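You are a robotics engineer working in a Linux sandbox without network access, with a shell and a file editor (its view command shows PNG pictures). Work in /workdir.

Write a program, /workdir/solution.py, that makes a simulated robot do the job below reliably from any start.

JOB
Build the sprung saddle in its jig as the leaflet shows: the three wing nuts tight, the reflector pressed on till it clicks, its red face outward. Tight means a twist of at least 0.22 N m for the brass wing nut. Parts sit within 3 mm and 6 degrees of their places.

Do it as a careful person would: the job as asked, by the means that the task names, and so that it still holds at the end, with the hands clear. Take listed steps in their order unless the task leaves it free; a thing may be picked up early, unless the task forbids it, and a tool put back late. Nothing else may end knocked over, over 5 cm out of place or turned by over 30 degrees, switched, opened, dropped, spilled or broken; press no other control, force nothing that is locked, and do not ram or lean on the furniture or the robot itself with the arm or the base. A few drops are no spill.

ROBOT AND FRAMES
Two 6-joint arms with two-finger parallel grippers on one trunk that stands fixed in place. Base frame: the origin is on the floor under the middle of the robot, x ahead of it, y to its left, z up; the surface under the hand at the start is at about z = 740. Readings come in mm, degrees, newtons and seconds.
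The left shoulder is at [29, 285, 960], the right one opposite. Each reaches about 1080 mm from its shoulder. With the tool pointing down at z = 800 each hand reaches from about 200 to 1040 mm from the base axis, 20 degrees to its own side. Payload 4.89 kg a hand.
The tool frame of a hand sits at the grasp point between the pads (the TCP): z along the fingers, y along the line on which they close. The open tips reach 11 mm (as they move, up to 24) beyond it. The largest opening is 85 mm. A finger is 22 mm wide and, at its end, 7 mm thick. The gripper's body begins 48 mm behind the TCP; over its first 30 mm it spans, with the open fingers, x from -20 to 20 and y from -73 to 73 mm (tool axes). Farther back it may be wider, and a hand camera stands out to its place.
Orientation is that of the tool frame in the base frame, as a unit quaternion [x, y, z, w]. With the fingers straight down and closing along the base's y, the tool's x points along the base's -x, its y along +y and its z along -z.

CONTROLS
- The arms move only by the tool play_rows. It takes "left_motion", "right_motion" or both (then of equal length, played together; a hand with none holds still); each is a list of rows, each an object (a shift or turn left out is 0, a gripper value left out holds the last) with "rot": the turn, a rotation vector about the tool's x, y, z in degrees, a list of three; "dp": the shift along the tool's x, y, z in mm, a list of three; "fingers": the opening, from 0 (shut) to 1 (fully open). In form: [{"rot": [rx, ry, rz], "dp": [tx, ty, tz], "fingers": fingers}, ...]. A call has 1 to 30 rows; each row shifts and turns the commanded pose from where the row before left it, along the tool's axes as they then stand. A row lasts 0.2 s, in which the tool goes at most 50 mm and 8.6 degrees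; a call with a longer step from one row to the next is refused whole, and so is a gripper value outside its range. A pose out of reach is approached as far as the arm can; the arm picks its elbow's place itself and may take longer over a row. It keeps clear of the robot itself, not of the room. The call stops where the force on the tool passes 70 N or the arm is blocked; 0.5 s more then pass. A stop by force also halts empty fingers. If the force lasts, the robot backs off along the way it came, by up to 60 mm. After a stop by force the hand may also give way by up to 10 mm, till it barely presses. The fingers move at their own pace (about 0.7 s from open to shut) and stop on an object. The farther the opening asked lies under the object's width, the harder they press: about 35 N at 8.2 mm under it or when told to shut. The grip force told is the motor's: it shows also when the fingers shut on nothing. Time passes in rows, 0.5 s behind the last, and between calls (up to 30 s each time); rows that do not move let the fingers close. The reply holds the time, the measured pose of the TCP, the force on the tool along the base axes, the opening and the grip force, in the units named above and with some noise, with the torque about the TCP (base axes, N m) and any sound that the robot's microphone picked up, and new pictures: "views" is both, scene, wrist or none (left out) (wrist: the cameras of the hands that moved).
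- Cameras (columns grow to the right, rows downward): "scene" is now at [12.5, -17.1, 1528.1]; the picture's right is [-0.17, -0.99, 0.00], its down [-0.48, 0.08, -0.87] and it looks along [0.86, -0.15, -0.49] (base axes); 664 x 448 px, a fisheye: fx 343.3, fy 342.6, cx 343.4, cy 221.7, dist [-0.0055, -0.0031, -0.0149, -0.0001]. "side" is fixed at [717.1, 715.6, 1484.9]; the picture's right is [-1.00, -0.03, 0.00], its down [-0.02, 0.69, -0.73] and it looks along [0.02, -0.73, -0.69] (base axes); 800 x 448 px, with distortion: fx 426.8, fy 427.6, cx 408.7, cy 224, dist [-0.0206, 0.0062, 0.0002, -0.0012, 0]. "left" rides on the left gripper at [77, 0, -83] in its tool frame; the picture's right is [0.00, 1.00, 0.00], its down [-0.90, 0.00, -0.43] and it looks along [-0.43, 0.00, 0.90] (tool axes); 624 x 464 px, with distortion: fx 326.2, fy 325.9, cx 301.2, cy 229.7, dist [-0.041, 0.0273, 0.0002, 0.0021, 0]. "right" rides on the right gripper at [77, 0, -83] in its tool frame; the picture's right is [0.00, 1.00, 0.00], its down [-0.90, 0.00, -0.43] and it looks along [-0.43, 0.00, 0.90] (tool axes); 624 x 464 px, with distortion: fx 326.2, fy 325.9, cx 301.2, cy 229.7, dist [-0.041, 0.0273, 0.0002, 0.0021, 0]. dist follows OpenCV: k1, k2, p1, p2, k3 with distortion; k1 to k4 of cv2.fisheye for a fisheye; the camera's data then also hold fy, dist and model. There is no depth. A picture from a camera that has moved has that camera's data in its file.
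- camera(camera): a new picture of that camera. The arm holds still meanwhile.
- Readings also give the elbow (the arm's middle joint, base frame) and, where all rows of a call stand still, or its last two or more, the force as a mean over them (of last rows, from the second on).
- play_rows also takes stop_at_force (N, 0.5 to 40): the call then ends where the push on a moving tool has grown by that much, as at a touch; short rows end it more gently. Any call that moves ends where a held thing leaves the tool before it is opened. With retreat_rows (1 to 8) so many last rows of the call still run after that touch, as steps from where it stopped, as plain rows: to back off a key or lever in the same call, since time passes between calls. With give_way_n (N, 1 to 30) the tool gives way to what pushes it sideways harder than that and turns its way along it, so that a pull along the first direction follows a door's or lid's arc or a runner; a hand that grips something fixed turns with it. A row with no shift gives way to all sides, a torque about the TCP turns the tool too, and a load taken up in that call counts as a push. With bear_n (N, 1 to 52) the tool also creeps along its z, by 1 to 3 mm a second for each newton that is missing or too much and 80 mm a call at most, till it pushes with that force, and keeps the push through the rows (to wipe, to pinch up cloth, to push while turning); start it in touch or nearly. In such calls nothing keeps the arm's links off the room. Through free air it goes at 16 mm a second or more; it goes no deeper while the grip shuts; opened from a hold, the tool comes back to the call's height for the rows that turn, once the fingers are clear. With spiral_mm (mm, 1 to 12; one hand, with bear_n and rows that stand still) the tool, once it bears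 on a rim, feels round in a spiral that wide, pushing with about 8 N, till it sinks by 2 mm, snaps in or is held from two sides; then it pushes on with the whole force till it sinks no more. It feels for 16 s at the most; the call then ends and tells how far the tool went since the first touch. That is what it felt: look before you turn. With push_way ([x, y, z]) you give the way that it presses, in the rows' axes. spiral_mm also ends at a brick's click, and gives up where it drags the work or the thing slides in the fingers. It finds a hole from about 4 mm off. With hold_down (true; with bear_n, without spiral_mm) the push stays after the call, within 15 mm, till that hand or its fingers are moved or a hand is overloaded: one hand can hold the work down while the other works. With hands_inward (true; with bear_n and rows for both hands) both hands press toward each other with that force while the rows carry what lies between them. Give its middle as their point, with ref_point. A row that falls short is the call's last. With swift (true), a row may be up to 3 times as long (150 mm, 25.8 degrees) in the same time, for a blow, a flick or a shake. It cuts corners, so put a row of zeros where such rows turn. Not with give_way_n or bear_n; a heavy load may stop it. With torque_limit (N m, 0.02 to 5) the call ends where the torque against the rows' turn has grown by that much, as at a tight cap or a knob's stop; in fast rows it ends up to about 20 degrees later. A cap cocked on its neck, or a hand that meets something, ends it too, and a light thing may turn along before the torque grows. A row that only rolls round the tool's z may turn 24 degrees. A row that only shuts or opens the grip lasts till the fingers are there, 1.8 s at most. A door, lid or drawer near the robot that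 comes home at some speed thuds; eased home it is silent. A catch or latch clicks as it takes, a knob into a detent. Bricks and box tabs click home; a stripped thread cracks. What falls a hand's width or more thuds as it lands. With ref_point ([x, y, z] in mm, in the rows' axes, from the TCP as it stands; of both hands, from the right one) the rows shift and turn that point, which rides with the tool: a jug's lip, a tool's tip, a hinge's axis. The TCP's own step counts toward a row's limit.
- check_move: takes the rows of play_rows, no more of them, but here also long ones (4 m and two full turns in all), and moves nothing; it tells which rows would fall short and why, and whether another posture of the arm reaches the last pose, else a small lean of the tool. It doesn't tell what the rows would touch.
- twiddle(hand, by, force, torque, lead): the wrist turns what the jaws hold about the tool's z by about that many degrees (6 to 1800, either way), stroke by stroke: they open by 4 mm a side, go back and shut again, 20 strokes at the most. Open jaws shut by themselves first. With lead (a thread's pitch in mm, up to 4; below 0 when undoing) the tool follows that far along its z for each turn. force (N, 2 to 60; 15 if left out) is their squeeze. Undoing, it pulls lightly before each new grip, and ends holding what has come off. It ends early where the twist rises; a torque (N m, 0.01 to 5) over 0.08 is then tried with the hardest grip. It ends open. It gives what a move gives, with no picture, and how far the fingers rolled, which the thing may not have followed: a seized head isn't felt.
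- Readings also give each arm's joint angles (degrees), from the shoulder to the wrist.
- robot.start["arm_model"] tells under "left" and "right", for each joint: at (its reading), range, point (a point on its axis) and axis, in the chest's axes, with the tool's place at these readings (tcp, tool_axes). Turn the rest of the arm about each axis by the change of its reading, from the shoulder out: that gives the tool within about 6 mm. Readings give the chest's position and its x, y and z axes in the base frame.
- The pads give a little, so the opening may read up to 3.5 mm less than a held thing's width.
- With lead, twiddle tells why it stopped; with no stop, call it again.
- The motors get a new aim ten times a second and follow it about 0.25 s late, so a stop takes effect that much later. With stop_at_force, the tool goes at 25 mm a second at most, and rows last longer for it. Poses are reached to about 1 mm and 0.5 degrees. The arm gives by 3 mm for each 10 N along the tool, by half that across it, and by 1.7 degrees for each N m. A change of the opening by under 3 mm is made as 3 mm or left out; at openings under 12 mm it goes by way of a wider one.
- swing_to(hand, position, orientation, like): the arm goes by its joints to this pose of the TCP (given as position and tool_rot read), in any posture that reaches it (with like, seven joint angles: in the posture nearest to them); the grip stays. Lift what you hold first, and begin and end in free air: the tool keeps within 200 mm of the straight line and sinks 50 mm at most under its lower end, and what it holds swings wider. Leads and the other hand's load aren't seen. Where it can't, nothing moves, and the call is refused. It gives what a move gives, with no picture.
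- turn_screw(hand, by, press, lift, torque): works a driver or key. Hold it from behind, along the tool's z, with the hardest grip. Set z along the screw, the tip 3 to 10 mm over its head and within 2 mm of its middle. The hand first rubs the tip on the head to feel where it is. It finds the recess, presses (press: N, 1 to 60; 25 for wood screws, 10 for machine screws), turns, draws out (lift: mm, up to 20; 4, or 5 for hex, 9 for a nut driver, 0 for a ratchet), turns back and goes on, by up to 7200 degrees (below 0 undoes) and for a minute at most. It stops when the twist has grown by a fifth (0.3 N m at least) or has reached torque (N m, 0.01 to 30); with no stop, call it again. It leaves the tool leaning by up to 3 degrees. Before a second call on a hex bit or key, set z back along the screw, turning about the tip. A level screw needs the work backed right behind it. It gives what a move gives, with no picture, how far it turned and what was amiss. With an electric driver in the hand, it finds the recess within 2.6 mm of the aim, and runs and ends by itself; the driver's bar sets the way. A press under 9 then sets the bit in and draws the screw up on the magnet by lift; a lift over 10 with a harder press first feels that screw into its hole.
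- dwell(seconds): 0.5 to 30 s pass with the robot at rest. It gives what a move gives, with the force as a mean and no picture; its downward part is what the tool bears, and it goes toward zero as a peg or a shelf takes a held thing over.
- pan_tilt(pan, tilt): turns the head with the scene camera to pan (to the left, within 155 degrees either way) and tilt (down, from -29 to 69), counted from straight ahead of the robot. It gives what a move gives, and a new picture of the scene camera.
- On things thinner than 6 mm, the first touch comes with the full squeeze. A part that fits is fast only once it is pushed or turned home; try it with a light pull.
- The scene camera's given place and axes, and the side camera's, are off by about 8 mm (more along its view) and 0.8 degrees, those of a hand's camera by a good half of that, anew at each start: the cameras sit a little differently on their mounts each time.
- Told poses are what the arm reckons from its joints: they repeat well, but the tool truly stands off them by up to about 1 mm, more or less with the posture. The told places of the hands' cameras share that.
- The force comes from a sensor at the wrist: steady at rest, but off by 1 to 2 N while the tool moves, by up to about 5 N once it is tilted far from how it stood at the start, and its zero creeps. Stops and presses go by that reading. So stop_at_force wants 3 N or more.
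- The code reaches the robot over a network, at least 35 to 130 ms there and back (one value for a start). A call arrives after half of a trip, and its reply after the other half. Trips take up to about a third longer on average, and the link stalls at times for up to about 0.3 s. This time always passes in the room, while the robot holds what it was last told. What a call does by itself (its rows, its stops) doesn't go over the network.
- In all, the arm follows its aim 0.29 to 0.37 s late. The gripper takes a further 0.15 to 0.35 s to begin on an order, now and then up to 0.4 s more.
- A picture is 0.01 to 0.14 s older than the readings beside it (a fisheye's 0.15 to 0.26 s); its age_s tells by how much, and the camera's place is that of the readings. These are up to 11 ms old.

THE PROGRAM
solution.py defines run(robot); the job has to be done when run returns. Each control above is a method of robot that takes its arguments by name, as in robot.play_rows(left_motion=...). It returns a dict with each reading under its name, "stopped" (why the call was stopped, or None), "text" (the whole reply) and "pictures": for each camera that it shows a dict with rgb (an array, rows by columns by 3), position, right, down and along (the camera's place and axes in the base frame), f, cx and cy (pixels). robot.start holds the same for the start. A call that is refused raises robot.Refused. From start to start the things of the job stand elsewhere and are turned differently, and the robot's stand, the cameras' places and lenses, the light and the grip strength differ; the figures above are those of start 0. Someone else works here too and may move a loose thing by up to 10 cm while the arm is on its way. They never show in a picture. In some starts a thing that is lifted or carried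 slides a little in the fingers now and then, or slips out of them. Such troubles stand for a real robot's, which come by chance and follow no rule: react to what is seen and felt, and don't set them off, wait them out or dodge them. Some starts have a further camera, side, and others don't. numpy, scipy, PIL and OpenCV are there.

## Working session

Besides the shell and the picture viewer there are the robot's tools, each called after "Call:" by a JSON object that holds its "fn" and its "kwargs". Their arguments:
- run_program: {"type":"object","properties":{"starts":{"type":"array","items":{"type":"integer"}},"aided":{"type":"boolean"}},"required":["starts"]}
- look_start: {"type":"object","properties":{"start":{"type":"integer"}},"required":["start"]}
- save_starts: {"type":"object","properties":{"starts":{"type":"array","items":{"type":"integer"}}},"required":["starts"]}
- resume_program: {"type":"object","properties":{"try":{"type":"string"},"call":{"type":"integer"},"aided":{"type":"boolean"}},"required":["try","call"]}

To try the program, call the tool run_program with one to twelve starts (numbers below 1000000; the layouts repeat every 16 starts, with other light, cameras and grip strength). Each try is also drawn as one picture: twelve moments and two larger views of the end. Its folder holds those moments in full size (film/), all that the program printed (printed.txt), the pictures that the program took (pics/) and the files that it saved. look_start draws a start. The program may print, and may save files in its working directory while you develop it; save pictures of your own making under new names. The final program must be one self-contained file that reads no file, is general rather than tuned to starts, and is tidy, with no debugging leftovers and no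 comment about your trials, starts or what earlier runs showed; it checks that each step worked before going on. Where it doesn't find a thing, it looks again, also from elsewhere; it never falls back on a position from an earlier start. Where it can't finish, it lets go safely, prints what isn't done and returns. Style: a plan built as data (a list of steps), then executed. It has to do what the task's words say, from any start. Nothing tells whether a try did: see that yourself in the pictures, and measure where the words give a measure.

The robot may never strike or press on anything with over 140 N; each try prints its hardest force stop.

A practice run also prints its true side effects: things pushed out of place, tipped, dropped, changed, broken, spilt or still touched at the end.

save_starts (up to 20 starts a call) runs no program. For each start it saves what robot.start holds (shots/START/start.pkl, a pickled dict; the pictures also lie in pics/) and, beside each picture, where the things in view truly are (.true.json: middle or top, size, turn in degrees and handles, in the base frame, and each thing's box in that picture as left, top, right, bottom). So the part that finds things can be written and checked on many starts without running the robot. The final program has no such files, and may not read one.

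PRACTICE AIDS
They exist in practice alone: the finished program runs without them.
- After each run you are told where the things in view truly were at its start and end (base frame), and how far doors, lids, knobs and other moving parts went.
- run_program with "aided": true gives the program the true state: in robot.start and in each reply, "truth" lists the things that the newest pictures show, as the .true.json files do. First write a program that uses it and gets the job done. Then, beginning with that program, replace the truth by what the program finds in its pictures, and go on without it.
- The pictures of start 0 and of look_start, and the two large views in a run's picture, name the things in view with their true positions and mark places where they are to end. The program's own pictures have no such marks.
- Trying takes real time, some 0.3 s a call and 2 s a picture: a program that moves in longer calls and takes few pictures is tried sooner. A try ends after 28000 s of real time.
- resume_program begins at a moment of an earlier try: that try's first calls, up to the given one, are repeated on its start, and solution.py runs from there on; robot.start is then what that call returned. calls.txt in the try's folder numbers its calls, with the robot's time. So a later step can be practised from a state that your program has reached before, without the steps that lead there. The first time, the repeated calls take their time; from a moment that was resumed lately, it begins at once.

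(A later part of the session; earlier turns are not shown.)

```bash
cd /workdir; cat dev/src/10_geometry.py dev/src/20_shapes.py dev/src/30_views.py
```

```text
from collections import Counter, namedtuple
from contextlib import contextmanager, suppress
from functools import cached_property, lru_cache
from itertools import islice, product

import cv2
import numpy as np
from scipy.spatial import cKDTree
from scipy.spatial.transform import Rotation

X, Y, Z = np.eye(3)


# ---------------------------------------------------------------- poses (4 x 4, mm and degrees)

def unit(v):
    return v / np.maximum(np.linalg.norm(v, axis=-1, keepdims=True), 1e-9)


def shift(x=0.0, y=0.0, z=0.0):
    T = np.eye(4)
    T[:3, 3] = x, y, z
    return T


def turn(axis, degrees=1.0):
    T = np.eye(4)
    T[:3, :3] = cv2.Rodrigues(np.radians(degrees) * np.asarray(axis, float))[0]
    return T


def about(point, T):
    return shift(*point) @ T @ shift(*-np.asarray(point))


def nudge(step, pivot=(0, 0, 0)):
    """Six numbers as a shift and a turn about the pivot."""
    return shift(*step[:3]) @ about(pivot, turn(step[3:]))


def inverse(T):
    return np.linalg.inv(T)


def carry(T, points):
    return points @ T[:3, :3].T + T[:3, 3]


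def rotvec(T):
    return np.degrees(Rotation.from_matrix(T[:3, :3]).as_rotvec())


def angle(a, b):
    return np.degrees(np.arccos(np.clip(unit(a) @ unit(b), -1, 1)))


def align(a, b):
    """The least turn that takes direction a to direction b."""
    axis = np.cross(a, b)
    return turn(unit(axis) if np.linalg.norm(axis) > 1e-9 else unit(np.cross(a, [0.8, 0.6, 0.01])), angle(a, b))


def heading(v):
    return np.degrees(np.arctan2(v[1], v[0]))


def apart(a, b):
    """The level distance between two points."""
    return np.hypot(a[0] - b[0], a[1] - b[1])


def lattice(*axes):
    return np.stack(np.meshgrid(*axes, indexing="ij"), -1).reshape(-1, len(axes)).astype(float)


def thin(count, most):
    """Indices of at most so many of count items, evenly spread."""
    return np.linspace(0, count - 1, min(count, most)).astype(int)


# ---------------------------------------------------------------- solids

def polygon_distance(corners, points):
    """Signed distance of plane points from a polygon, below zero inside."""
    near, inside = np.full(len(points), np.inf), np.zeros(len(points), bool)
    for a, b in zip(corners, np.roll(corners, -1, 0)):
        e, w = b - a, points - a
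        if a[0] != 0 or b[0] != 0:
            near = np.minimum(near, np.linalg.norm(w - np.clip(w @ e / (e @ e), 0, 1)[:, None] * e, axis=1))
        if e[1] != 0:
            inside ^= ((a[1] > points[:, 1]) != (b[1] > points[:, 1])) & (w[:, 0] < e[0] * w[:, 1] / e[1])
    return np.where(inside, -near, near)


def sides(corners, spacing):
    """For each side of a counter-clockwise polygon: its start, points along it, its way and its outward normal."""
    for a, b in zip(corners, np.roll(corners, -1, 0)):
        n = max(1, round(np.linalg.norm(b - a) / spacing))
        way = unit(b - a)
        yield a, a + np.outer((np.arange(n) + 0.5) / n, b - a), way, np.array([way[1], -way[0]])


class Piece:
    """A swept polygon. edges: rows of (point, way, the normals of both faces); skin: rows of (point, normal)."""

    def __init__(self, edges, skin, distance, paint, place):
        edges, skin = np.array(edges, float), np.array(skin, float)
        self.edges, self.skin = edges @ place[:3, :3].T, skin @ place[:3, :3].T
        self.edges[:, 0] += place[:3, 3]
        self.skin[:, 0] += place[:3, 3]
        self.paint = paint
        self.distance = lambda points: distance(carry(inverse(place), points))


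def lathe(profile, paint, place=np.eye(4), spacing=2.0):
    """A profile of (radius, height) turned about z."""
    profile = np.array(profile, float)
    faces = list(sides(profile, spacing))
    edges, skin = [], []

    def spun(v, a):
        return v[0] * np.cos(a), v[0] * np.sin(a), v[1]

    def ring(radius):
        return np.linspace(0, 2 * np.pi, max(6, round(2 * np.pi * radius / spacing)), endpoint=False)

    for (corner, points, way, normal), (_, _, _, before) in zip(faces, faces[-1:] + faces):
        if corner[0] > 0:
            edges += [(spun(corner, a), (-np.sin(a), np.cos(a), 0), spun(before, a), spun(normal, a))
                      for a in ring(corner[0])]
        for p in points[points[:, 0] > 0]:
            skin += [(spun(p, a), spun(normal, a)) for a in ring(p[0])]
            if normal[0] > 0.5:
                half = np.pi / 36
                edges += [(spun(p, a), spun(way, a), spun(normal, a - half), spun(normal, a + half))
                          for a in np.arange(36) * 2 * half]
    return Piece(edges, skin, lambda q: polygon_distance(profile, np.c_[np.hypot(q[:, 0], q[:, 1]), q[:, 2]]),
                 paint, place)


def prism(outline, low, high, paint, place=np.eye(4), spacing=2.0):
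    """An outline of (x, y) drawn up from z = low to high."""
    outline = np.array(outline, float) + [1e-6, 0]
    faces = list(sides(outline, spacing))
    n = max(1, round((high - low) / spacing))
    levels = low + (np.arange(n) + 0.5) / n * (high - low)
    edges, skin = [], []
    for (corner, points, way, normal), (_, _, _, before) in zip(faces, faces[-1:] + faces):
        edges += [((*corner, z), Z, (*before, 0), (*normal, 0)) for z in levels]
        edges += [((*p, z), (*way, 0), (*normal, 0), cap) for p in points for z, cap in ((low, -Z), (high, Z))]
        skin += [((*p, z), (*normal, 0)) for p in points for z in levels]
    (x0, y0), (x1, y1) = outline.min(0), outline.max(0)
    grid = np.mgrid[x0 + spacing / 2:x1:spacing, y0 + spacing / 2:y1:spacing].reshape(2, -1).T
    skin += [((*p, z), cap) for p in grid[polygon_distance(outline, grid) < 0] for z, cap in ((low, -Z), (high, Z))]

    def distance(q):
        d = np.c_[polygon_distance(outline, q[:, :2]), np.maximum(low - q[:, 2], q[:, 2] - high)]
        return np.linalg.norm(np.maximum(d, 0), axis=1) + np.minimum(d.max(1), 0)
    return Piece(edges, skin, distance, paint, place)


def tube(inner, outer, low, high, paint, place=np.eye(4)):
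    return lathe([(inner, low), (outer, low), (outer, high), (inner, high)], paint, place)


def block(xs, ys, zs, paint, place=np.eye(4)):
    return prism([(xs[0], ys[0]), (xs[1], ys[0]), (xs[1], ys[1]), (xs[0], ys[1])], *zs, paint, place)


class Solid:
    """A union of pieces: its edges, its painted skin, and a grid that tells what is inside."""

    def __init__(self, *pieces, cell=0.6):
        edges, skin, paint = [], [], []
        for piece in pieces:
            e, s = piece.edges, piece.skin
            for other in pieces:
                if other is not piece:
                    off = 0.2 * unit(e[:, 2] - e[:, 3])
                    e = e[np.minimum(other.distance(e[:, 0] + off), other.distance(e[:, 0] - off)) > 0]
                    s = s[other.distance(s[:, 0] + 0.2 * s[:, 1]) > 0]
            edges.append(e)
            skin.append(s)
            paint += [piece.paint] * len(s)
        self.edges, self.skin, self.paint = np.concatenate(edges), np.concatenate(skin), np.array(paint)
        self.main_paint = np.bincount(self.paint).argmax()
        self.sharp = np.sum(self.edges[:, 2] * self.edges[:, 3], 1) < 0.8
        self.points = np.r_[self.edges[self.sharp, 0], self.skin[:, 0]]
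        self.low, self.high, self.cell = self.points.min(0), self.points.max(0), cell
        self.middle, self.radius = (self.low + self.high) / 2, np.linalg.norm(self.high - self.low) / 2
        self.core = self.middle + 0.8 * (self.points[thin(len(self.points), 300)] - self.middle)
        self.filled = np.zeros(((self.high - self.low) / cell).astype(int) + 2, bool)
        for piece in pieces:
            first, last = ((f(piece.edges[:, 0], 0) - self.low) / cell for f in (np.min, np.max))
            cells = np.mgrid[tuple(slice(max(0, int(a)), int(b) + 1) for a, b in zip(first, last))].reshape(3, -1).T
            cells = cells[piece.distance(self.low + (cells + 0.5) * cell) < -0.55 * cell]
            self.filled[tuple(cells.T)] = True

    def hides(self, points, eye):
        """Which of the points, in the solid's own frame, it hides from the eye."""
        way = unit(eye - points) + 1e-9
        ends = np.sort([(self.low - points) / way, (self.high - points) / way], 0)
        enter, leave = np.maximum(ends[0].max(1), 0.8), ends[1].min(1)
        hidden, through = np.zeros(len(points), bool), np.flatnonzero(leave > enter)
        if len(through):
            steps = np.arange(0, (leave - enter).max(), 2 * self.cell)
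            t = np.minimum(enter[through, None] + steps, leave[through, None])
            cells = (points[through, None] + t[..., None] * way[through, None] - self.low) / self.cell
            hidden[through] = self.filled[tuple(np.maximum(cells, 0).astype(int).transpose(2, 0, 1))].any(1)
        return hidden

    def halo(self, eye, gap):
        """Points around its outline as seen from the eye, so far out."""
        a = np.linspace(0, 2 * np.pi, 16, endpoint=False)
        outward = carry(align(Z, eye - self.middle), np.c_[np.cos(a), np.sin(a), 0 * a])
        points = self.points[thin(len(self.points), 400)]
        corners = points[(unit(points - eye) @ outward.T).argmax(0)] + gap * outward
        steps = np.linalg.norm(np.roll(corners, -1, 0) - corners, axis=1)
        along = np.cumsum(steps) - steps
        return np.transpose([np.interp(np.arange(32) / 32 * steps.sum(), along, c, period=steps.sum()) for c in corners.T])


# ---------------------------------------------------------------- the kit, the jig and the hand as solids
# A part's origin is the middle of its foot as assembled, z up; x points to the saddle's nose.

BLACK, RED, BRASS, CREAM, STEEL, COIL, ANY = range(7)
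STUDS = {"nose": (86.2, 0.0), "rear left": (-62.0, 45.0), "rear right": (-62.0, -45.0)}
STUD_TOP, SHELL_FLOOR, RIM_TOP, BOARD_THICK, PLATE = 91.6, 3.0, 15.4, 9.0, 3.0
TAB_X, TAB_TOP = -106.0, 21.5
BOARD = np.array([(-403.5, -150), (396, -150), (396, 150), (-403.5, 150)])
HOLDER = (351.5, 95.0)
LEAFLET = np.array([(-237.0, 0), (227, 0), (227, 310), (-237, 310)])  # with room for its play behind the board
LEAFLET_PLACE = shift(0, -160, -BOARD_THICK) @ turn(X, 115)


def chamfered(inner, outer, height, c):
    return [(inner, 0), (outer - 1.5 * c, 0), (outer, c), (outer, height - c), (outer - 1.5 * c, height),
            (inner, height)]


def make_frame():
    pieces = [tube(11.5, 14.5, PLATE, 34, BLACK), tube(0, 21, 0, PLATE, BLACK),
              block((-115, 0), (-11.1, 11.1), (0, PLATE), BLACK),
              block((TAB_X - 1.25, TAB_X + 1.25), (-7, 7), (PLATE, TAB_TOP), ANY)]
    for p in STUDS.values():
        pieces += [tube(4.9, 15, 0, PLATE, BLACK, shift(*p)),
                   block((0, np.hypot(*p) - 8), (-9.1, 9.1), (0, PLATE), BLACK, turn(Z, heading(p)))]
    return Solid(*pieces, cell=1.0)


def make_nut():
    wing = [(7, 2.5), (17.7, 8.8), (19, 19.6), (17.1, 22), (11.5, 22), (7, 11.3)]
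    return Solid(lathe([(4.3, 0), (9.8, 0), (8, 12.7), (4.3, 12.7)], BRASS),
                 *[prism(wing, -1.8, 1.8, BRASS, turn(Z, a) @ turn(X, 90)) for a in (0, 180)])


def make_reflector():
    return Solid(block((-6.5, 6.5), (-21.5, 21.5), (0, 30), BLACK), block((-9.4, -6.5), (-19.6, 19.6), (2.2, 27.8), RED))


def tray_outline():
    joint = np.arccos(50.2 / 140.2)
    return np.array([(-48.8 + 84.7 * np.cos(a), 84.7 * np.sin(a)) for a in np.linspace(joint, 2 * np.pi - joint, 40)]
                    + [(91.4 + 34.5 * np.cos(a), 34.5 * np.sin(a)) for a in np.linspace(-joint, joint, 16)])


def make_shell():
    """The tray as its floor and the top edge of its rim, and the three studs."""
    tray = prism(TRAY, 0, SHELL_FLOOR, RED, spacing=4)
    tray.edges = tray.edges[tray.edges[:, 3, 2] > 0.9]
    tray.edges[:, 0, 2] = RIM_TOP
    stud = [(0, 0), (3.95, 0), (3.95, STUD_TOP - 0.7), (3.1, STUD_TOP), (0, STUD_TOP)]
    return Solid(tray, *[lathe(stud, ANY, shift(*p)) for p in STUDS.values()], cell=1.2)


def make_jig():
    """The board with its pegs and the post's holder."""
    pegs = [(-45, 94), (-45, -94), (76.4, 53), (76.4, -53), (135.4, 0), (-143, 0)]
    return Solid(prism(BOARD, -BOARD_THICK, 0, ANY, spacing=8), tube(12.5, 18.7, 0, 13.6, ANY, shift(*HOLDER)),
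                 tube(0, 3.5, 0, 14, ANY, shift(351.5, 30)), *[tube(0, 6.3, 0, 20, ANY, shift(*p)) for p in pegs], cell=2.0)


SOLIDS = {
    "buffer": Solid(lathe(chamfered(4.55, 11.95, 9.8, 0.9), CREAM)),
    "seat": Solid(lathe([(4.55, 0), (18.4, 0), (20, 1.1), (20, 7.7), (18.4, 8.8), (11.7, 8.8), (11.7, 12.1),
                         (10.1, 13.2), (4.55, 13.2)], BLACK)),
    "spacer": Solid(lathe(chamfered(4.6, 8.9, 54, 0.4), BRASS)),
    "spring": Solid(lathe([(12.7, 1), (14, 0), (15.1, 0), (16.5, 1), (16.5, 46.5), (15.1, 47.5), (14, 47.5),
                           (12.7, 46.5)], COIL), cell=0.8),
    "cup": Solid(lathe([(4.5, 0), (10.1, 0), (11.7, 1.1), (11.7, 4.4), (18.95, 4.4), (18.95, 11.2), (17.2, 12.4),
                        (4.5, 12.4)], STEEL)),
    "frame": make_frame(),
    "nut": make_nut(),
    "post": Solid(lathe(chamfered(9.55, 10.95, 104.8, 0.4), ANY)),
    "collar": Solid(lathe(chamfered(11.45, 16.95, 13.8, 0.7), RED)),
    "reflector": make_reflector(),
}
TRAY = tray_outline()
SHELL, JIG = make_shell(), make_jig()
SLOT = Solid(block((-1.8, 1.8), (-7.6, 7.6), (0, 0.4), ANY))


def pad(place=np.eye(4)):
    """A finger's origin is the middle of its pad's end, with y from the pad's face outward."""
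    outline = [(-11, -37.5), (11, -37.5), (11, -3), (10.1, -0.9), (8, 0), (-8, 0), (-10.1, -0.9), (-11, -3)]
    return prism(outline, -6.65, -0.05, BLACK, place @ turn(X, 90))


KNUCKLE = [(0, -40), (-13, -60), (-13, -78), (53, -78), (29, -45.5), (14, -44.5), (11, -38.5)]
FINGER = Solid(pad(), block((-7.5, 7.5), (6, 13), (-42, -7), BLACK),
               prism(KNUCKLE, -13.5, 13.5, BLACK, turn(Z, 90) @ turn(X, 90), 3), cell=0.8)
PALM_EDGE = np.array([20.0, 0, -48])
NOMINAL_MOUNT = shift(77, 0, -83) @ turn(Y, -25.5) @ turn(Z, 90)


def tip_reach(width):
    """How far the finger tips reach beyond the TCP at this opening."""
    return np.sqrt(57.15 ** 2 - (width / 2 - 5.6) ** 2) - 32.7


def finger_poses(width):
    return [turn(Z, side) @ shift(0, width / 2, tip_reach(width)) for side in (0, 180)]


# ---------------------------------------------------------------- pictures, and fitting solids to their edges

def blur(image, sigma):
    return cv2.GaussianBlur(image, (0, 0), sigma)


def sample(image, pixels):
    """The image at an array of (column, row)."""
    flat = pixels.reshape(-1, 2).astype(np.float32)
    grid = np.resize(flat, (len(flat) // 1024 + 1, 1024, 2))
    values = cv2.remap(image, grid, None, cv2.INTER_LINEAR)
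    return values.reshape(-1, *image.shape[2:])[:len(flat)].reshape(pixels.shape[:-1] + image.shape[2:])


class View:
    """A picture from a hand's camera, with the pose and the opening that the hand had."""

    def __init__(self, arm, picture):
        self.arm, self.hand, self.width, self.rgb = arm, arm.pose, arm.width, picture["rgb"]
        self.focal, self.centre = np.array([picture["f"], picture["fy"]]), np.array([picture["cx"], picture["cy"]])
        self.dist, self.size = picture["dist"], np.array(self.rgb.shape[1::-1])
        self.paints, smooth = None, blur(self.rgb.astype(np.float32), 0.6)
        self.slopes = [cv2.Scharr(smooth, cv2.CV_32F, *way) / 32 for way in ((1, 0), (0, 1))]

    @property
    def eye(self):
        return carry(self.hand, self.arm.mount[:3, 3])

    def project(self, points):
        q = (points - self.eye) @ (self.hand @ self.arm.mount)[:3, :3]
        x, y = (np.clip(q[..., i] / np.maximum(q[..., 2], 1), -2, 2) for i in (0, 1))
        k1, k2, p1, p2 = self.dist[:4]
        r = x * x + y * y
        f = 1 + k1 * r + k2 * r * r + 2 * (p1 * y + p2 * x)
        return np.stack([x * f + p2 * r, y * f + p1 * r], -1) * self.focal + self.centre

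    def shows(self, points, cover=()):
        """Which of the points lie in the picture, hidden neither by the hand nor by the solids of the cover."""
        pixels, palm = self.project(points), self.project(carry(self.hand, PALM_EDGE))[1]
        seen = np.all((pixels > 3) & (pixels < np.minimum(self.size - 4, [np.inf, palm])), 1)
        for solid, pose in [*((FINGER, self.hand @ finger) for finger in finger_poses(self.width)), *cover]:
            back = inverse(pose)
            seen[seen] = ~solid.hides(carry(back, points[seen]), carry(back, self.eye))
        return seen

    def sees(self, solid, pose, points, cover):
        """Which of these points of the solid are in plain view."""
        return self.shows(carry(pose, points), [(solid, pose), *cover])

    def contour(self, solid, pose, most=400, cover=()):
        """The solid's edges that this view has to show: their points, their ways, which are outline, and the
        length that each stands for."""
        eye, edges = carry(inverse(pose), self.eye), solid.edges
        a, b = (np.einsum("ni,ni->n", eye - edges[:, 0], edges[:, i]) > 0 for i in (2, 3))
        every = np.flatnonzero((a != b) | (a & b & solid.sharp))
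        keep = every[thin(len(every), most)]
        keep = keep[self.sees(solid, pose, edges[keep, 0], cover)]
        return carry(pose, edges[keep, 0]), edges[keep, 1] @ pose[:3, :3].T, (a != b)[keep], 2 * max(1, len(every) / most)

    def linearise(self, points):
        """The points' pixels, and how these move with the points."""
        pixels = self.project(points[:, None] + 0.1 * np.eye(4, 3, -1))
        return pixels[:, 0], (pixels[:, 1:] - pixels[:, :1]) / 0.1

    def shifted(self, points, offsets):
        """The columns and rows of the points for each of the offsets."""
        pixels, moves = self.linearise(points)
        return [np.clip(offsets @ moves[..., i].T + pixels[:, i] + 0.5, 0, self.size[i] - 1).astype(int) for i in (0, 1)]

    def across(self, points, ways):
        return unit(self.project(points + 0.1 * ways) - self.project(points))[:, ::-1] * [1, -1]

    def match(self, points, ways, reach):
        """For edge points: how far off the picture's edge lies, how that changes with the point, and its weight."""
        (pixels, moves), across = self.linearise(points), self.across(points, ways)
        steps = np.arange(-reach - 0.5, reach + 0.6, 0.5)
        gx, gy = (sample(slope, pixels[:, None] + across[:, None] * steps[:, None]) for slope in self.slopes)
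        rise, skew = (np.linalg.norm(gx * d[:, None, :1] + gy * d[:, None, 1:], axis=2)
                      for d in (across, across[:, ::-1] * [1, -1]))
        rise = cv2.GaussianBlur(rise, (3, 1), 0, borderType=cv2.BORDER_REPLICATE)
        inner = rise[:, 1:-1]
        peaks = (inner >= rise[:, :-2]) & (inner > rise[:, 2:]) & (inner > 1.7 * skew[:, 1:-1]) & (inner > 1.5)
        best = (np.sqrt(inner) * peaks * np.exp(-1.5 * (steps[1:-1] / reach) ** 2)).argmax(1) + 1
        a, b, c = (rise[np.arange(len(points)), best + i] for i in (-1, 0, 1))
        offsets = steps[best] + np.clip(0.25 * (a - c) / np.minimum(a - 2 * b + c, -1e-6), -0.5, 0.5)
        return offsets, np.einsum("nij,nj->ni", moves, across), peaks.any(1) * b * b / (b * b + 16)

    @cached_property
    def edge_maps(self):
        """For eight directions, how clearly an edge runs across each of them near each pixel."""
        gx, gy = self.slopes
        rises = [np.linalg.norm(gx * np.float32(np.cos(a)) + gy * np.float32(np.sin(a)), axis=2)
                 for a in np.arange(8) * np.pi / 8]
        clear = [np.maximum(rises[k] - 1.5 * rises[k - 4], 0) ** 2 for k in range(8)]
        return np.uint8([255 * blur(c / (c + 0.1 * rise ** 2 + 25), 1.0) for c, rise in zip(clear, rises)])

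    def echo(self, points, ways, offsets):
        """For each offset of the edge points, how many of them come to lie on edges of the picture."""
        (u, v), across = self.shifted(points, offsets), self.across(points, ways)
        return self.edge_maps[np.rint(np.arctan2(across[:, 1], across[:, 0]) * 8 / np.pi).astype(int) % 8, v, u].sum(1) / 255


def adjust(sights, slack, reaches, cover=()):
    """Finds the numbers that lay the solids' edges on those of the pictures.

    sights: (view, solid, its pose as a function of the numbers). slack: how large each number may be.
    reaches: how far edges are sought in each round, in pixels. Also returns the share of edges borne out."""
    stiff, x, share = np.diag(1 / np.square(slack)), np.zeros(len(slack)), 0.0
    for reach in reaches:
        rows = []
        for view, solid, place in sights:
            pose = place(x)
            points, ways, outline, _ = view.contour(solid, pose, 400 + 4 * int(solid.radius), cover)
            if len(points):
                offsets, pull, weights = view.match(points, ways, reach)
                own = carry(inverse(pose), points)
                slopes = [np.sum((carry(place(x + step), own) - points) * pull, 1) / 0.01
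                          for step in 0.01 * np.eye(len(x))]
                rows.append(np.c_[offsets, weights, 0.4 + 0.6 * outline, np.transpose(slopes)])
        if sum(map(len, rows)) < 20:
            return x, 0.0
        rows, step = np.concatenate(rows), np.zeros(len(x))
        (offsets, weights, counts), slopes = rows[:, :3].T, rows[:, 3:]
        for _ in range(6):
            w = weights * counts / (1 + ((offsets - slopes @ step) / (reach / 3)) ** 2) / reach
            step = np.linalg.solve(slopes.T @ (slopes * w[:, None]) + stiff, slopes.T @ (offsets * w) - stiff @ x)
        x = x + step
        share = np.average(weights * np.exp(-(offsets - slopes @ step) ** 2), weights=counts)
    return x, share


def fit(solid, pose, views, slack, reaches=(4, 3, 2, 1.5), cover=()):
    """A solid's pose, bettered from the views, and the share of its edges that they bear out."""
    def place(x):
        return nudge(x, carry(pose, solid.middle)) @ pose
    x, share = adjust([(view, solid, place) for view in views], slack, reaches, cover)
    return place(x), share


def pad_sights(views):
    return [(view, Solid(*map(pad, finger_poses(view.width)), cell=1.0), lambda x, hand=view.hand: hand @ nudge(x[:6]))
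            for view in views]


def find_mount(arm, views):
    """Where a hand's camera truly sits, from the finger pads that it sees at several openings."""
    sights, offsets = pad_sights(views), lattice(*[np.arange(-16, 17)] * 3)
    votes = sum(view.echo(*view.contour(pads, view.hand, 100)[:2], offsets @ view.hand[:3, :3].T)
                for view, pads, _ in sights)
    arm.mount = shift(*-offsets[votes.argmax()]) @ arm.mount
    x, share = adjust(sights, (3, 3, 3, 0.5, 0.5, 0.5), (5, 4, 3, 2, 1.5, 1.5))
    arm.mount = inverse(nudge(x)) @ arm.mount
    return share


def trim_mount(arm, views, shell):
    """Betters the camera's mount with the shell, which has to stand still from view to view."""
    def place(x, hand):
        return hand @ nudge(x[:6]) @ inverse(hand) @ nudge(x[6:], shell[:3, 3]) @ shell
    sights = pad_sights(views) + [(view, SHELL, lambda x, hand=view.hand: place(x, hand)) for view in views]
    x, share = adjust(sights, (2, 2, 2, 0.4, 0.4, 0.4, 3, 3, 3, 0.05, 0.05, 1), (5, 3, 2, 1.5, 1.5))
    arm.mount = inverse(nudge(x[:6])) @ arm.mount
    return share
```

```bash
cd /workdir; cat dev/src/35_paints.py dev/src/40_arm.py
```

```text
# ---------------------------------------------------------------- colours

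GROUND_COLOURS = np.log(np.float32([(1, 1, 1), (1.27, 1.06, 0.80), (1.72, 0.49, 0.44)]))  # table, board, shell


def ramp(x, zero, one):
    return np.clip((x - zero) / np.float32(one - zero), 0, 1)


def disc(radius):
    return cv2.getStructuringElement(cv2.MORPH_ELLIPSE, (2 * radius + 1,) * 2)


def read_paints(view, jig):
    """Per pixel, from 0 to 255: the evidence for each paint (170 is none either way), how much it stands out
    from the table, the board and the shell, and how colourful it is."""
    def stencil(outline, pose):
        points = np.concatenate([along for _, along, _, _ in sides(outline, 4)])
        pixels = view.project(carry(jig @ pose, np.pad(points, ((0, 0), (0, 1)))))
        return cv2.fillPoly(np.zeros(view.rgb.shape[:2], np.uint8), [np.rint(pixels).astype(np.int32)], 1)
    zone = np.maximum(stencil(BOARD, np.eye(4)), 2 * stencil(TRAY, shift(z=14)))
    logs = np.log(blur(view.rgb.astype(np.float32), 0.7) + 4)
    probes = carry(jig, lattice(np.arange(-600, 600, 10), np.arange(-150, 450, 10), [0]))
    u, v = view.project(probes[view.shows(probes)]).astype(int).T
    u, v = u[zone[v, u] < 2], v[zone[v, u] < 2]
    logs -= np.median(logs[v, u] - GROUND_COLOURS[zone[v, u]], 0) if len(u) else np.median(logs, (0, 1))
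    red, yellow, bright = logs[..., 0] - logs[..., 1], logs[..., 1] - logs[..., 2], np.log(np.exp(logs).mean(2))
    colourful, scarlet = np.hypot(red, yellow), ramp(red - yellow, 0.2, 0.45)
    grounds = [ramp(colourful, 0.13, 0.06), ramp(np.hypot(red - 0.18, yellow - 0.28), 0.15, 0.07), scarlet]
    bare, lit, light = np.choose(zone, grounds), bright - np.float32([0, 0.04, -0.13])[zone], 0
    for _ in range(3):
        weight = bare * np.exp(-((lit - light) / 0.3) ** 2)
        total, count = (blur(cv2.resize(m, None, fx=1 / 8, fy=1 / 8, interpolation=cv2.INTER_AREA), 5)
                        for m in (weight * lit, weight))
        light = cv2.resize(total / (count + 0.01), tuple(view.size))
    bright = bright - light
    grounds[0] *= ramp(np.abs(bright), 0.35, 0.18)
    grounds[1] *= ramp(bright, -0.8, -0.45)
    ground = np.max([like * cv2.dilate(np.uint8(zone == k), disc(6)) for k, like in enumerate(grounds)], 0)
    slope = np.hypot(*(cv2.Scharr(np.exp(bright), cv2.CV_32F, *way) / 32 for way in ((1, 0), (0, 1))))
    busy = blur(np.minimum(slope, 0.1), 3)
    grey, brass = ramp(colourful, 0.25, 0.12), ramp(yellow - np.abs(red), 0.18, 0.32)
    cream = ramp(red, 0.16, 0.1) * np.maximum(ramp(bright, 0.12, 0.3), 0.7 * (zone == 2) * ramp(bright, -0.5, -0.3))
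    coil = ramp(busy, 0.025, 0.055) * (1 - brass) * (1 - scarlet)
    coil = np.maximum(coil, scarlet * ramp(busy, 0.015, 0.035) * cv2.dilate(coil, disc(7)))  # coils mirror the shell
    paints = [np.maximum(grey * ramp(bright, -0.15, -0.45), ramp(bright, -1.1, -1.5)), scarlet,
              np.maximum(brass, 0.5 * ramp(bright, 0.3, 0.45)), cream,
              grey * ramp(bright, -0.5, -0.25), coil]
    maps = [(paint - np.maximum(ground, 0.5) + 1) / 1.5 for paint in paints] + [(1.3 - 0.3 * ground) / 1.5]
    maps += [np.maximum(1 - ground, ramp(busy, 0.012, 0.035)), ramp(colourful, 0.2, 0.35)]
    maps = np.uint8(255 * np.dstack(maps) + 0.5)
    maps[stencil(LEAFLET, LEAFLET_PLACE) > 0] = [150] * 7 + [0, 0]
    return maps


# ---------------------------------------------------------------- arms

DOWN, WIDEST, STRETCH, ROLL = turn(Y, 180), 85.0, 810.0, 166.0


def row(step):
    return {"dp": step[:3, 3].tolist(), "rot": rotvec(step).tolist()}


def fingers(opening):
    return {**STILL, "fingers": float(min(1.0, opening / WIDEST))}


def rolls(degrees, pace, pitch=0.0):
    """Rows that roll the tool about its z, following a thread of this pitch."""
    count = int(abs(degrees) / pace) + 1
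    return [row(turn(Z, degrees / count) @ shift(z=pitch * degrees / count / 360))] * count


STILL = row(np.eye(4))


def hand_pose(position, yaw=0.0, lean=0.0):
    """Fingers down with the camera on the robot's side, leaned away from the robot and then turned by yaw."""
    return shift(*position) @ turn(Z, yaw) @ turn(Y, -lean) @ DOWN


def hand_yaw(pose):
    return heading((align(pose[:3, 2], -Z) @ pose)[:3, 0] * -1)


def wrap(degrees, period=360.0):
    return (degrees + period / 2) % period - period / 2


class Trouble(Exception):
    """A step did not work."""


def raised(pose, by):
    return shift(z=by) @ pose


def lean_of(pose):
    return angle(pose[:3, 2], -Z)


class Arm:
    def __init__(self, robot, name):
        self.robot, self.name, self.side = robot, name, 1 if name == "left" else -1
        start = robot.start
        self.base = np.array(start["chest position"]) + start["arm_model"][name]["point"][0]
        self.mount, self.offset, self.load, self.heard = NOMINAL_MOUNT, np.zeros(3), None, ""
        self.read(start)
        self.aim = self.pose

    def read(self, reply):
        self.reply, self.heard = reply, self.heard + str(reply.get("heard", ""))
        self.pose = shift(*self.offset + reply[self.name + "_position"])
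        self.pose[:3, :3] = Rotation.from_quat(reply[self.name + "_tool_rot"]).as_matrix()
        if self.name in reply.get("pictures", {}):
            axes = np.transpose([reply["pictures"][self.name][key] for key in ("right", "down", "along")])
            self.pose[:3, :3] = Rotation.from_matrix(axes @ NOMINAL_MOUNT[:3, :3].T).as_matrix()
        self.width, self.squeeze = reply[self.name + "_width"], reply[self.name + "_grip_force"]
        self.force, self.torque = (np.array(reply[self.name + key]) for key in ("_wrist_force", "_ft_torque"))
        return reply

    def joints(self, pose):
        """For a tool pose: where the wrist's last joint, its middle one and the forearm's end are."""
        wrist = pose[:3, 3] - 242 * pose[:3, 2]
        bearing = np.arctan2(wrist[1] - self.base[1], wrist[0] - self.base[0])
        bearing += self.side * np.arcsin(133 / max(134, apart(wrist, self.base)))
        across, (x, y, z) = np.array([-np.sin(bearing), np.cos(bearing), 0]), pose[:3, 2]
        middle = wrist - 100 * unit(np.array([-z * across[1], z * across[0], x * across[1] - y * across[0]]))
        return np.array([wrist, middle, middle + self.side * 133 * across])

    def posture(self, pose):
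        """For a tool pose: how far the arm is stretched (817 mm at most), and the last joint's angle."""
        wrist, middle, forearm = self.joints(pose)
        return np.linalg.norm(forearm - self.base), heading([pose[:3, 0] @ (middle - wrist), pose[:3, 1] @ (wrist - middle)])

    def strain(self, pose):
        """What it costs to take this pose; infinite where the arm cannot."""
        stretch, roll = self.posture(pose)
        if not 350 < stretch < STRETCH or abs(roll) > ROLL:
            return np.inf
        return 0.2 * max(0, stretch - 785) + 0.02 * abs(roll)

    def drawn_in(self, pose):
        """The pose, or where it is too far, the like of it nearer to the shoulder."""
        while self.posture(pose)[0] > STRETCH + 2:
            pose = shift(*3 * unit(self.base - pose[:3, 3])[:2]) @ pose
        return pose

    def between(self, start, goal, shares):
        """Poses on the straight way from start to goal, rolling the way that the last joint can."""
        tilt = rotvec(align(start[:3, 2], goal[:3, 2]))
        roll = rotvec(inverse(turn(tilt) @ start) @ goal)[2]
        roll += 360 * round((self.posture(goal)[1] - self.posture(start)[1] - roll) / 360)
        poses = [turn(tilt, s) @ start @ turn(Z, roll * s) for s in shares]
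        for pose, s in zip(poses, shares):
            pose[:3, 3] = start[:3, 3] + s * (goal[:3, 3] - start[:3, 3])
        return poses

    def rows(self, goals, pace):
        """Rows through the poses, with a pause at each corner."""
        rows, at = [], self.aim
        for goal in goals:
            eighths = self.between(at, goal, np.linspace(0, 1, 9))
            swing = 8 * rotvec(inverse(eighths[0]) @ eighths[1])
            count = int(max(np.linalg.norm(goal[:3, 3] - at[:3, 3]) / pace, np.linalg.norm(swing) / 8.3)) + 1
            rows += [STILL] * bool(rows)
            for pose in self.between(at, goal, np.arange(1, count + 1) / count):
                rows.append(row(inverse(at) @ pose))
                at = pose
        return rows

    def play(self, rows, **options):
        """Plays rows and keeps track of the commanded pose, from which the next rows will count.
        Tells whether a touch or a twist that was asked for ended them."""
        for first in range(0, len(rows), 30):
            chunk, last = rows[first:first + 30], first + 30 >= len(rows)
            asked = {key: value for key, value in options.items() if last or key != "views"}
            try:
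                stopped = self.read(self.robot.play_rows(**{self.name + "_motion": chunk}, **asked))["stopped"]
            except self.robot.Refused as refusal:
                raise Trouble(f"a move was refused: {refusal}") from None
            for step in chunk:
                self.aim = self.aim @ nudge([*step["dp"], *step["rot"]])
            fell_short = np.linalg.norm((self.pose - self.aim)[:3, 3]) > 5 + 0.4 * np.linalg.norm(self.force)
            if stopped or fell_short or "views" in asked or "bear_n" in asked:
                self.aim = self.pose
            if self.load and not self.load.follow(self):
                raise Trouble(f"the {self.load.thing.kind} left the {self.name} hand")
            if stopped and not {"stop_at_force", "torque_limit"} & set(options):
                raise Trouble(f"the {self.name} hand was stopped: {stopped}")
            if stopped:
                return True
        return False

    def go(self, *goals, opening=None, look=False):
        """Moves through the poses; with look, comes to rest and returns the camera's view."""
        rows = self.rows(goals, 48) + [STILL] * (2 if look else 0)
        if opening is not None:
            rows[0] = {**fingers(opening), **rows[0]}
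        self.play(rows, **({"views": "wrist"} if look else {}))
        if goals and np.linalg.norm((self.pose - goals[-1])[:3, 3]) > 8:
            raise Trouble(f"the {self.name} hand did not get where it was sent")
        return View(self, self.reply["pictures"][self.name]) if look else None

    def feel(self, goal, force=4.0, pace=4.0):
        """Moves slowly toward the pose and stops at a touch; returns how far short of it the hand ends."""
        touched = self.play(self.rows([goal], pace), stop_at_force=force)
        return np.linalg.norm((self.pose - goal)[:3, 3]) if touched else 0.0

    def set_fingers(self, opening):
        self.play([fingers(opening)])
```

```bash
cd /workdir; cat dev/src/50_bench.py
```

```text
# ---------------------------------------------------------------- what lies on the bench

KIT = {"buffer": 4, "seat": 2, "spacer": 1, "spring": 2, "cup": 2, "frame": 1, "nut": 3, "post": 1, "collar": 1,
       "reflector": 1}
ROUND = {"buffer", "seat", "spacer", "spring", "cup", "post", "collar"}
ENDS_ALIKE = {"buffer", "spacer", "spring", "post", "collar"}
UPRIGHT, LYING, UPSIDE_DOWN = np.eye(4), turn(Y, 90), turn(Y, 180)
RESTS = {  # how a part may lie, and after what turn about the vertical it looks the same
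    **{kind: [(UPRIGHT, 0), (LYING, 180)] for kind in ENDS_ALIKE},
    "seat": [(UPRIGHT, 0), (UPSIDE_DOWN, 0)],
    "cup": [(UPRIGHT, 0), (UPSIDE_DOWN, 0)],
    "frame": [(UPRIGHT, 360)],
    "nut": [(UPRIGHT, 180), (turn(X, 125), 360)] + [(turn(X, 91) @ turn(Z, roll), 360) for roll in (-19, 19)],
    "reflector": [(UPRIGHT, 360), (LYING, 180), (turn(Y, -90), 180), (turn(X, 90), 360)],
}
CORNER, CELL, CELLS = np.array([300.0, -800.0]), 2.0, (450, 800)
MAP = CORNER + CELL * (lattice(*map(np.arange, CELLS)) + 0.5)


def cells(points):
    return tuple(np.clip(((points[..., i] - CORNER[i]) / CELL).astype(int), 0, CELLS[i] - 1) for i in (0, 1))


def leanings(*tilts):
    return [turn(carry(turn(Z, way), X), tilt) for way in range(0, 360, 30) for tilt in tilts]


def edge_worth(solid):
    """The square mm of colour that a mm of edge is worth as evidence; among a spring's coils edges are cheap."""
    return 2.0 if solid.main_paint == COIL else 6.0


def stamp(heights, solid, pose):
    points = carry(pose, solid.points)
    np.maximum.at(heights, cells(points), points[:, 2])


class Thing:
    def __init__(self, kind, pose):
        self.kind, self.solid, self.pose = kind, SOLIDS[kind], pose
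        self.gain = self.colour = self.share = self.exposure = self.moves = 0

    @property
    def middle(self):
        return carry(self.pose, self.solid.middle)

    @property
    def spot(self):
        return self.pose[:3, 3] if self.kind == "frame" else self.middle

    @property
    def likely(self):
        least_share, least_colour = 0.18 if self.kind == "spring" else 0.24, -0.08 - max(0, self.share - 0.45)
        return self.share > least_share and self.colour > least_colour and self.gain > 60

    def overlaps(self, solid, pose):
        (small, at), (large, place) = sorted([(self.solid, self.pose), (solid, pose)], key=lambda pair: pair[0].radius)
        skin = large.points[large.points[:, 2] > SHELL_FLOOR + 1] if large is SHELL else large.points
        return np.mean(cKDTree(skin).query(carry(inverse(place) @ at, small.core), distance_upper_bound=3)[0] < 3) > 0.2


def from_above(views, read, heights, cover=()):
    """For each cell of the map: the mean of read(view) over the views that show the cell at this height."""
    coarse = np.c_[MAP, heights.ravel()].reshape(*CELLS, 3)[::2, ::2].reshape(-1, 3)
    total, count = 0.0, 0.0
    for view in views:
        near = 1e5 * view.shows(coarse, cover) / np.sum((coarse - view.eye) ** 2, 1)
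        total = total + near[:, None] ** 2 * sample(read(view), view.project(coarse)).reshape(len(coarse), -1)
        count = count + near[:, None] ** 2
    mean = np.float32(total / (count + 1e-3)).reshape(CELLS[0] // 2, CELLS[1] // 2, -1)
    return cv2.resize(mean, CELLS[::-1])


def find_red(views, table):
    """The shell is the largest red patch: returns roughly its origin, and the way to its thin end, the nose."""
    def redness(view):
        return np.float32(view.rgb[..., 0] > 2.0 * view.rgb[..., 1] + 10)
    red = np.uint8(from_above(views, redness, np.full(CELLS, table + 15)) > 0.5)
    red = cv2.morphologyEx(cv2.morphologyEx(red, cv2.MORPH_CLOSE, disc(4)), cv2.MORPH_OPEN, disc(10))
    labels = cv2.connectedComponents(red)[1].ravel()
    if not labels.any():
        return None, None
    patch = MAP[labels == np.bincount(labels)[1:].argmax() + 1]
    middle = patch.mean(0)
    way = np.linalg.svd(patch - middle, full_matrices=False)[2][0]
    way *= np.sign(np.mean(((patch - middle) @ way) ** 3))
    return middle + 17 * way, way


def find_shell(views, table):
    """The shell's pose, if the views show it."""
    origin, way = find_red(views, table)
    if origin is None:
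        return None
    offsets, best = lattice(*[np.arange(-20, 21, 2)] * 2, np.arange(-12, 13, 3)), []
    for yaw in heading(way) + np.arange(-12, 13, 1.5):
        pose = shift(*origin, table + BOARD_THICK) @ turn(Z, yaw)
        votes = sum(view.echo(*view.contour(SHELL, pose, 80)[:2], offsets) for view in views)
        best.append((votes.max(), shift(*offsets[votes.argmax()]) @ pose))
    pose, share = fit(SHELL, max(best, key=lambda b: b[0])[1], views, (5, 5, 5, 0.1, 0.1, 2), (6, 4, 3, 2, 1.5))
    return pose if share > 0.25 else None


class Bench:
    """The jig, what is built on the shell, the loose things, and maps of how high all this stands."""

    def __init__(self, shell, views):
        self.shell, self.built, self.things, self.doubted = shell, [], [], []
        self.jig = fit(JIG, shell, views, (3, 3, 0.3, 0.05, 0.05, 1), (5, 3, 2, 1.5), [(SHELL, shell)])[0]
        self.table, self.holder = self.jig[2, 3] - BOARD_THICK, carry(self.jig, np.r_[HOLDER, 0])
        x, y, _ = carry(inverse(self.jig), np.c_[MAP, np.full(len(MAP), self.table)]).T.reshape(3, *CELLS)
        self.brink = polygon_distance(BOARD, np.c_[x.ravel(), y.ravel()]).reshape(CELLS)
        self.rim = polygon_distance(TRAY, np.c_[x.ravel(), y.ravel()]).reshape(CELLS)
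        self.floor = np.float32(self.table + BOARD_THICK * (self.brink < 0) + SHELL_FLOOR * (self.rim < 0))
        leaflet = (np.abs(x + 5) < 232) * np.clip((-160 - y) * 2.2, 0, 280)
        gaudy = np.uint8((from_above(views, self.paints, self.floor + 10)[..., -1] > 110) & (self.brink > 12))
        cloths = cv2.morphologyEx(cv2.morphologyEx(gaudy, cv2.MORPH_OPEN, disc(3)), cv2.MORPH_CLOSE, disc(3))
        cloths = gaudy & cv2.dilate(cv2.morphologyEx(cloths, cv2.MORPH_OPEN, disc(15)), disc(10))
        self.clutter = np.maximum(leaflet, 50.0 * cv2.morphologyEx(cloths, cv2.MORPH_CLOSE, disc(10)))
        self.zone = (self.clutter == 0) & (self.brink < 260) & (MAP[:, 0].reshape(CELLS) < 1140)
        self.fixtures = np.maximum(self.floor, np.float32(self.table + self.clutter))
        stamp(self.fixtures, JIG, self.jig)
        self.fixtures[np.abs(self.rim + 1) < 2] = self.table + BOARD_THICK + RIM_TOP

    def paints(self, view):
        if view.paints is None:
            view.paints = read_paints(view, self.jig)
        return view.paints

    def assembly(self):
        return [(SHELL, self.shell)] + [(SOLIDS[kind], self.shell @ place) for kind, place in self.built]

    def solids(self, without=None):
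        return self.assembly() + [(thing.solid, thing.pose) for thing in self.things if thing is not without]

    def missing(self):
        return Counter(KIT) - Counter([kind for kind, _ in self.built] + [thing.kind for thing in self.things])

    def rested(self, solid, pose, offsets=np.zeros((1, 3))):
        """The level offsets, each with the rise or fall that brings the solid to rest on what is under it."""
        points = carry(pose, solid.edges[solid.sharp, 0])
        points = points[thin(len(points), 250)] + offsets[:, None]
        return np.c_[offsets[:, :2], (self.floor[cells(points)] - points[..., 2]).max(1)]

    def settle(self, thing, most):
        """Lays a thing flat that is tilted by at most so many degrees; tells whether it did."""
        up = thing.pose[2, :3]
        flat = unit(up * [1, 1, 0]) if thing.kind in ROUND and abs(up[2]) < 0.3 else np.eye(3)[np.abs(up).argmax()]
        flat = thing.pose[:3, :3] @ flat * np.sign(flat @ up)
        if angle(flat, Z) > most or thing.kind == "nut" and up[2] < 0.5:
            return False
        thing.pose = about(thing.middle, align(flat, Z)) @ thing.pose
        rise = self.rested(thing.solid, thing.pose)[0]
        thing.pose = shift(*rise * (-1 - most / 4 < rise[2] < max(6, 1 + most / 4))) @ thing.pose
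        return True

    def attitudes(self, kind, spot):
        """The ways that a part may lie here: flat, tipped over the board's edge, or leaning in its holder."""
        if kind == "post" and apart(spot, self.holder) < 15:
            return [UPRIGHT, *leanings(5, 10)]
        step = 6 if kind == "frame" else 12 if kind in ("spring", "post", "spacer") else 20
        poses = [turn(Z, yaw) @ rest for rest, period in RESTS[kind] for yaw in range(0, max(period, 1), step)]
        if -5 < self.brink[cells(spot)] < SOLIDS[kind].radius and kind != "frame":
            outward = unit(np.array([self.brink[cells(spot + 4 * d)] - self.brink[cells(spot - 4 * d)] for d in (X, Y, Z)]))
            poses += [turn(np.cross(Z, outward), tilt) @ pose for pose in poses for tilt in (15, 30)]
        return poses

    def tint(self, solid, pose, views, offsets, cover, most):
        """For each offset of the solid: the colours' evidence, in square mm and as a mean. Its paints count for it
        within its outline, and against it just outside."""
        inside, outside, area = np.zeros(len(offsets)), np.zeros(len(offsets)), 1e-6
        for view in views:
            eye, skin, paints = carry(inverse(pose), view.eye), solid.skin, self.paints(view)
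            facing = np.einsum("ni,ni->n", unit(eye - skin[:, 0]), skin[:, 1])
            front = np.flatnonzero(facing > 0.15)
            keep = front[thin(len(front), most)]
            weight = 4 * len(front) / len(keep)
            keep = keep[view.sees(solid, pose, skin[keep, 0], cover)]
            weight = weight * facing[keep] * (0.7 + 0.3 * skin[keep, 1] @ pose[2, :3])
            u, v = view.shifted(carry(pose, skin[keep, 0]), offsets)
            inside += (paints[v, u, solid.paint[keep]] / 170 - 1) @ weight
            area += weight.sum()
            halo = solid.halo(eye, 3.5)
            u, v = view.shifted(carry(pose, halo[view.sees(solid, pose, halo, cover)]), offsets)
            outside += np.maximum(paints[v, u, solid.main_paint] / 170 - 1, 0).sum(1) * solid.radius
        return (inside - outside) / len(views), inside / area

    def votes(self, solid, pose, views, offsets, cover):
        """For each offset of the solid: the evidence from colours and edges."""
        contours = [(view, *view.contour(solid, pose, 90, cover)) for view in views]
        edges = sum(length * (view.echo(points, ways, offsets) - 0.15 * len(points)) for view, points, ways, _, length in contours)
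        return self.tint(solid, pose, views, offsets, cover, 90)[0] + edge_worth(solid) * edges / len(views)

    def judge(self, thing, views, cover, slack):
        """Lays the thing on the pictures' edges and tells how well they bear it out."""
        thing.pose, thing.share = fit(thing.solid, thing.pose, views, slack, cover=cover)
        if thing.kind == "post":  # chrome shows faint edges, while any long edge passes for a post out of its holder
            thing.share += 0.12 if apart(thing.pose[:3, 3], self.holder) < 5 else -0.08
        gain, colour = self.tint(thing.solid, thing.pose, views, np.zeros((1, 3)), cover, 400)
        length = np.mean([len(c[0]) * c[3] for c in (view.contour(thing.solid, thing.pose, 200, cover) for view in views)])
        thing.gain = gain[0] + 2 * edge_worth(thing.solid) * length * (thing.share - 0.27)
        bulk = carry(thing.pose, thing.solid.points[thin(len(thing.solid.points), 60)])
        thing.colour, thing.exposure = colour[0], sum(view.shows(bulk, cover).mean() for view in views)
        return thing

    def best_pose(self, kind, poses, views, cover):
        """The thing that the views bear out best when a part is set down in these poses and pushed about."""
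        solid, tries = SOLIDS[kind], []
        level = lattice(*[np.linspace(-1, 1, 15) * max(12, solid.radius / 5)] * 2, [0])
        for pose in poses:
            pose = shift(*self.rested(solid, pose)[0]) @ pose
            offsets = self.rested(solid, pose, level)
            gain = self.votes(solid, pose, views[:3], offsets, cover)
            tries.append((gain.max(), shift(*offsets[gain.argmax()]) @ pose))
        tries = [self.judge(Thing(kind, pose), views, cover, (3, 3, 0.7, 4, 4, 8))
                 for _, pose in sorted(tries, key=lambda t: -t[0])[:3]]
        return max(tries, key=lambda thing: thing.gain)

    def identify(self, kind, spot, views, cover):
        """The pose in which a part of this kind best explains what the views show near the spot."""
        solid, spot = SOLIDS[kind], np.array([*spot[:2], self.floor[cells(spot)]])
        cover = [(other, place) for other, place in cover if apart(place[:3, 3], spot) < other.radius + solid.radius + 120]
        around = spot + lattice([-8, 8], [-8, 8], [8])
        views = sorted((view for view in views if view.shows(around, cover).any()), key=lambda v: np.linalg.norm(v.eye - spot))[:4]
        if not views:
            return Thing(kind, shift(*spot))
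        centred = shift(*-solid.middle * (kind != "frame"))
        flat = self.best_pose(kind, [shift(*spot) @ attitude @ centred for attitude in self.attitudes(kind, spot)], views, cover)
        if flat.share > 0.5 or flat.gain < -15 * solid.radius or flat.colour < -0.4:
            return flat
        poses = [about(flat.middle, lean) @ flat.pose for lean in leanings(10, 30, 50)]
        if kind in ("buffer", "collar") and abs(flat.pose[2, 2]) < 0.7:
            poses += [shift(*flat.middle) @ lean @ centred for lean in leanings(30, 50)]
        leaning = self.best_pose(kind, poses, views, cover)
        self.judge(leaning, views, cover, (3, 3, 2, 8, 8, 8))
        return leaning if leaning.share > max(0.45, flat.share + 0.1) and leaning.gain > flat.gain else flat

    def spots(self, kind, above, count):
        """Where the map shows most of this kind's paints."""
        solid = SOLIDS[kind]
        paints = np.unique(solid.paint[solid.paint != ANY]) if kind != "post" else [ANY]
        strength = np.float32(np.maximum(above[..., paints].max(2) / 170 - 0.6, 0) * above[..., -2] / 255)
        strength = blur(strength * self.zone, min(solid.radius, 35) / 2.5 / CELL)
        peaks = np.flatnonzero((strength == cv2.dilate(strength, disc(6))) & (strength > 0.03))
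        return MAP[peaks[np.argsort(-strength.ravel()[peaks])[:count]]]

    def search(self, views, least_gain=280):
        """Adds to the things those of the missing ones that the views show, the clearest first."""
        above, wanted, found = from_above(views, self.paints, self.floor + 8, self.assembly()), self.missing(), {}
        for spare, least in ((2, 0.45), (5, 0.35), (8, 0.0)):
            cover, taken = self.solids(), np.zeros(CELLS, np.float32)
            for solid, pose in cover:
                if pose[2, 3] < self.shell[2, 3] + 50:
                    stamp(taken, solid, pose)
            above[cv2.dilate(taken, disc(2)) > self.floor + 1.5] = 0
            for kind in +wanted:
                in_holder = kind == "post" and spare == 2
                for spot in [self.holder] if in_holder else self.spots(kind, above, wanted[kind] + spare):
                    if (kind, *spot) not in found:
                        found[(kind, *spot)] = self.identify(kind, spot, views, cover)
            for thing in sorted(found.values(), key=lambda thing: -thing.gain):
                if wanted[thing.kind] and thing.likely and thing.share > least and thing.gain > least_gain and thing.exposure > 0.7:
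                    doubts = sum(other.kind == thing.kind and apart(other.middle, thing.middle) < 12 for other in self.doubted)
                    if doubts < 2 and not any(thing.overlaps(*other) for other in self.solids()):
                        self.things.append(thing)
                        wanted[thing.kind] -= 1
```

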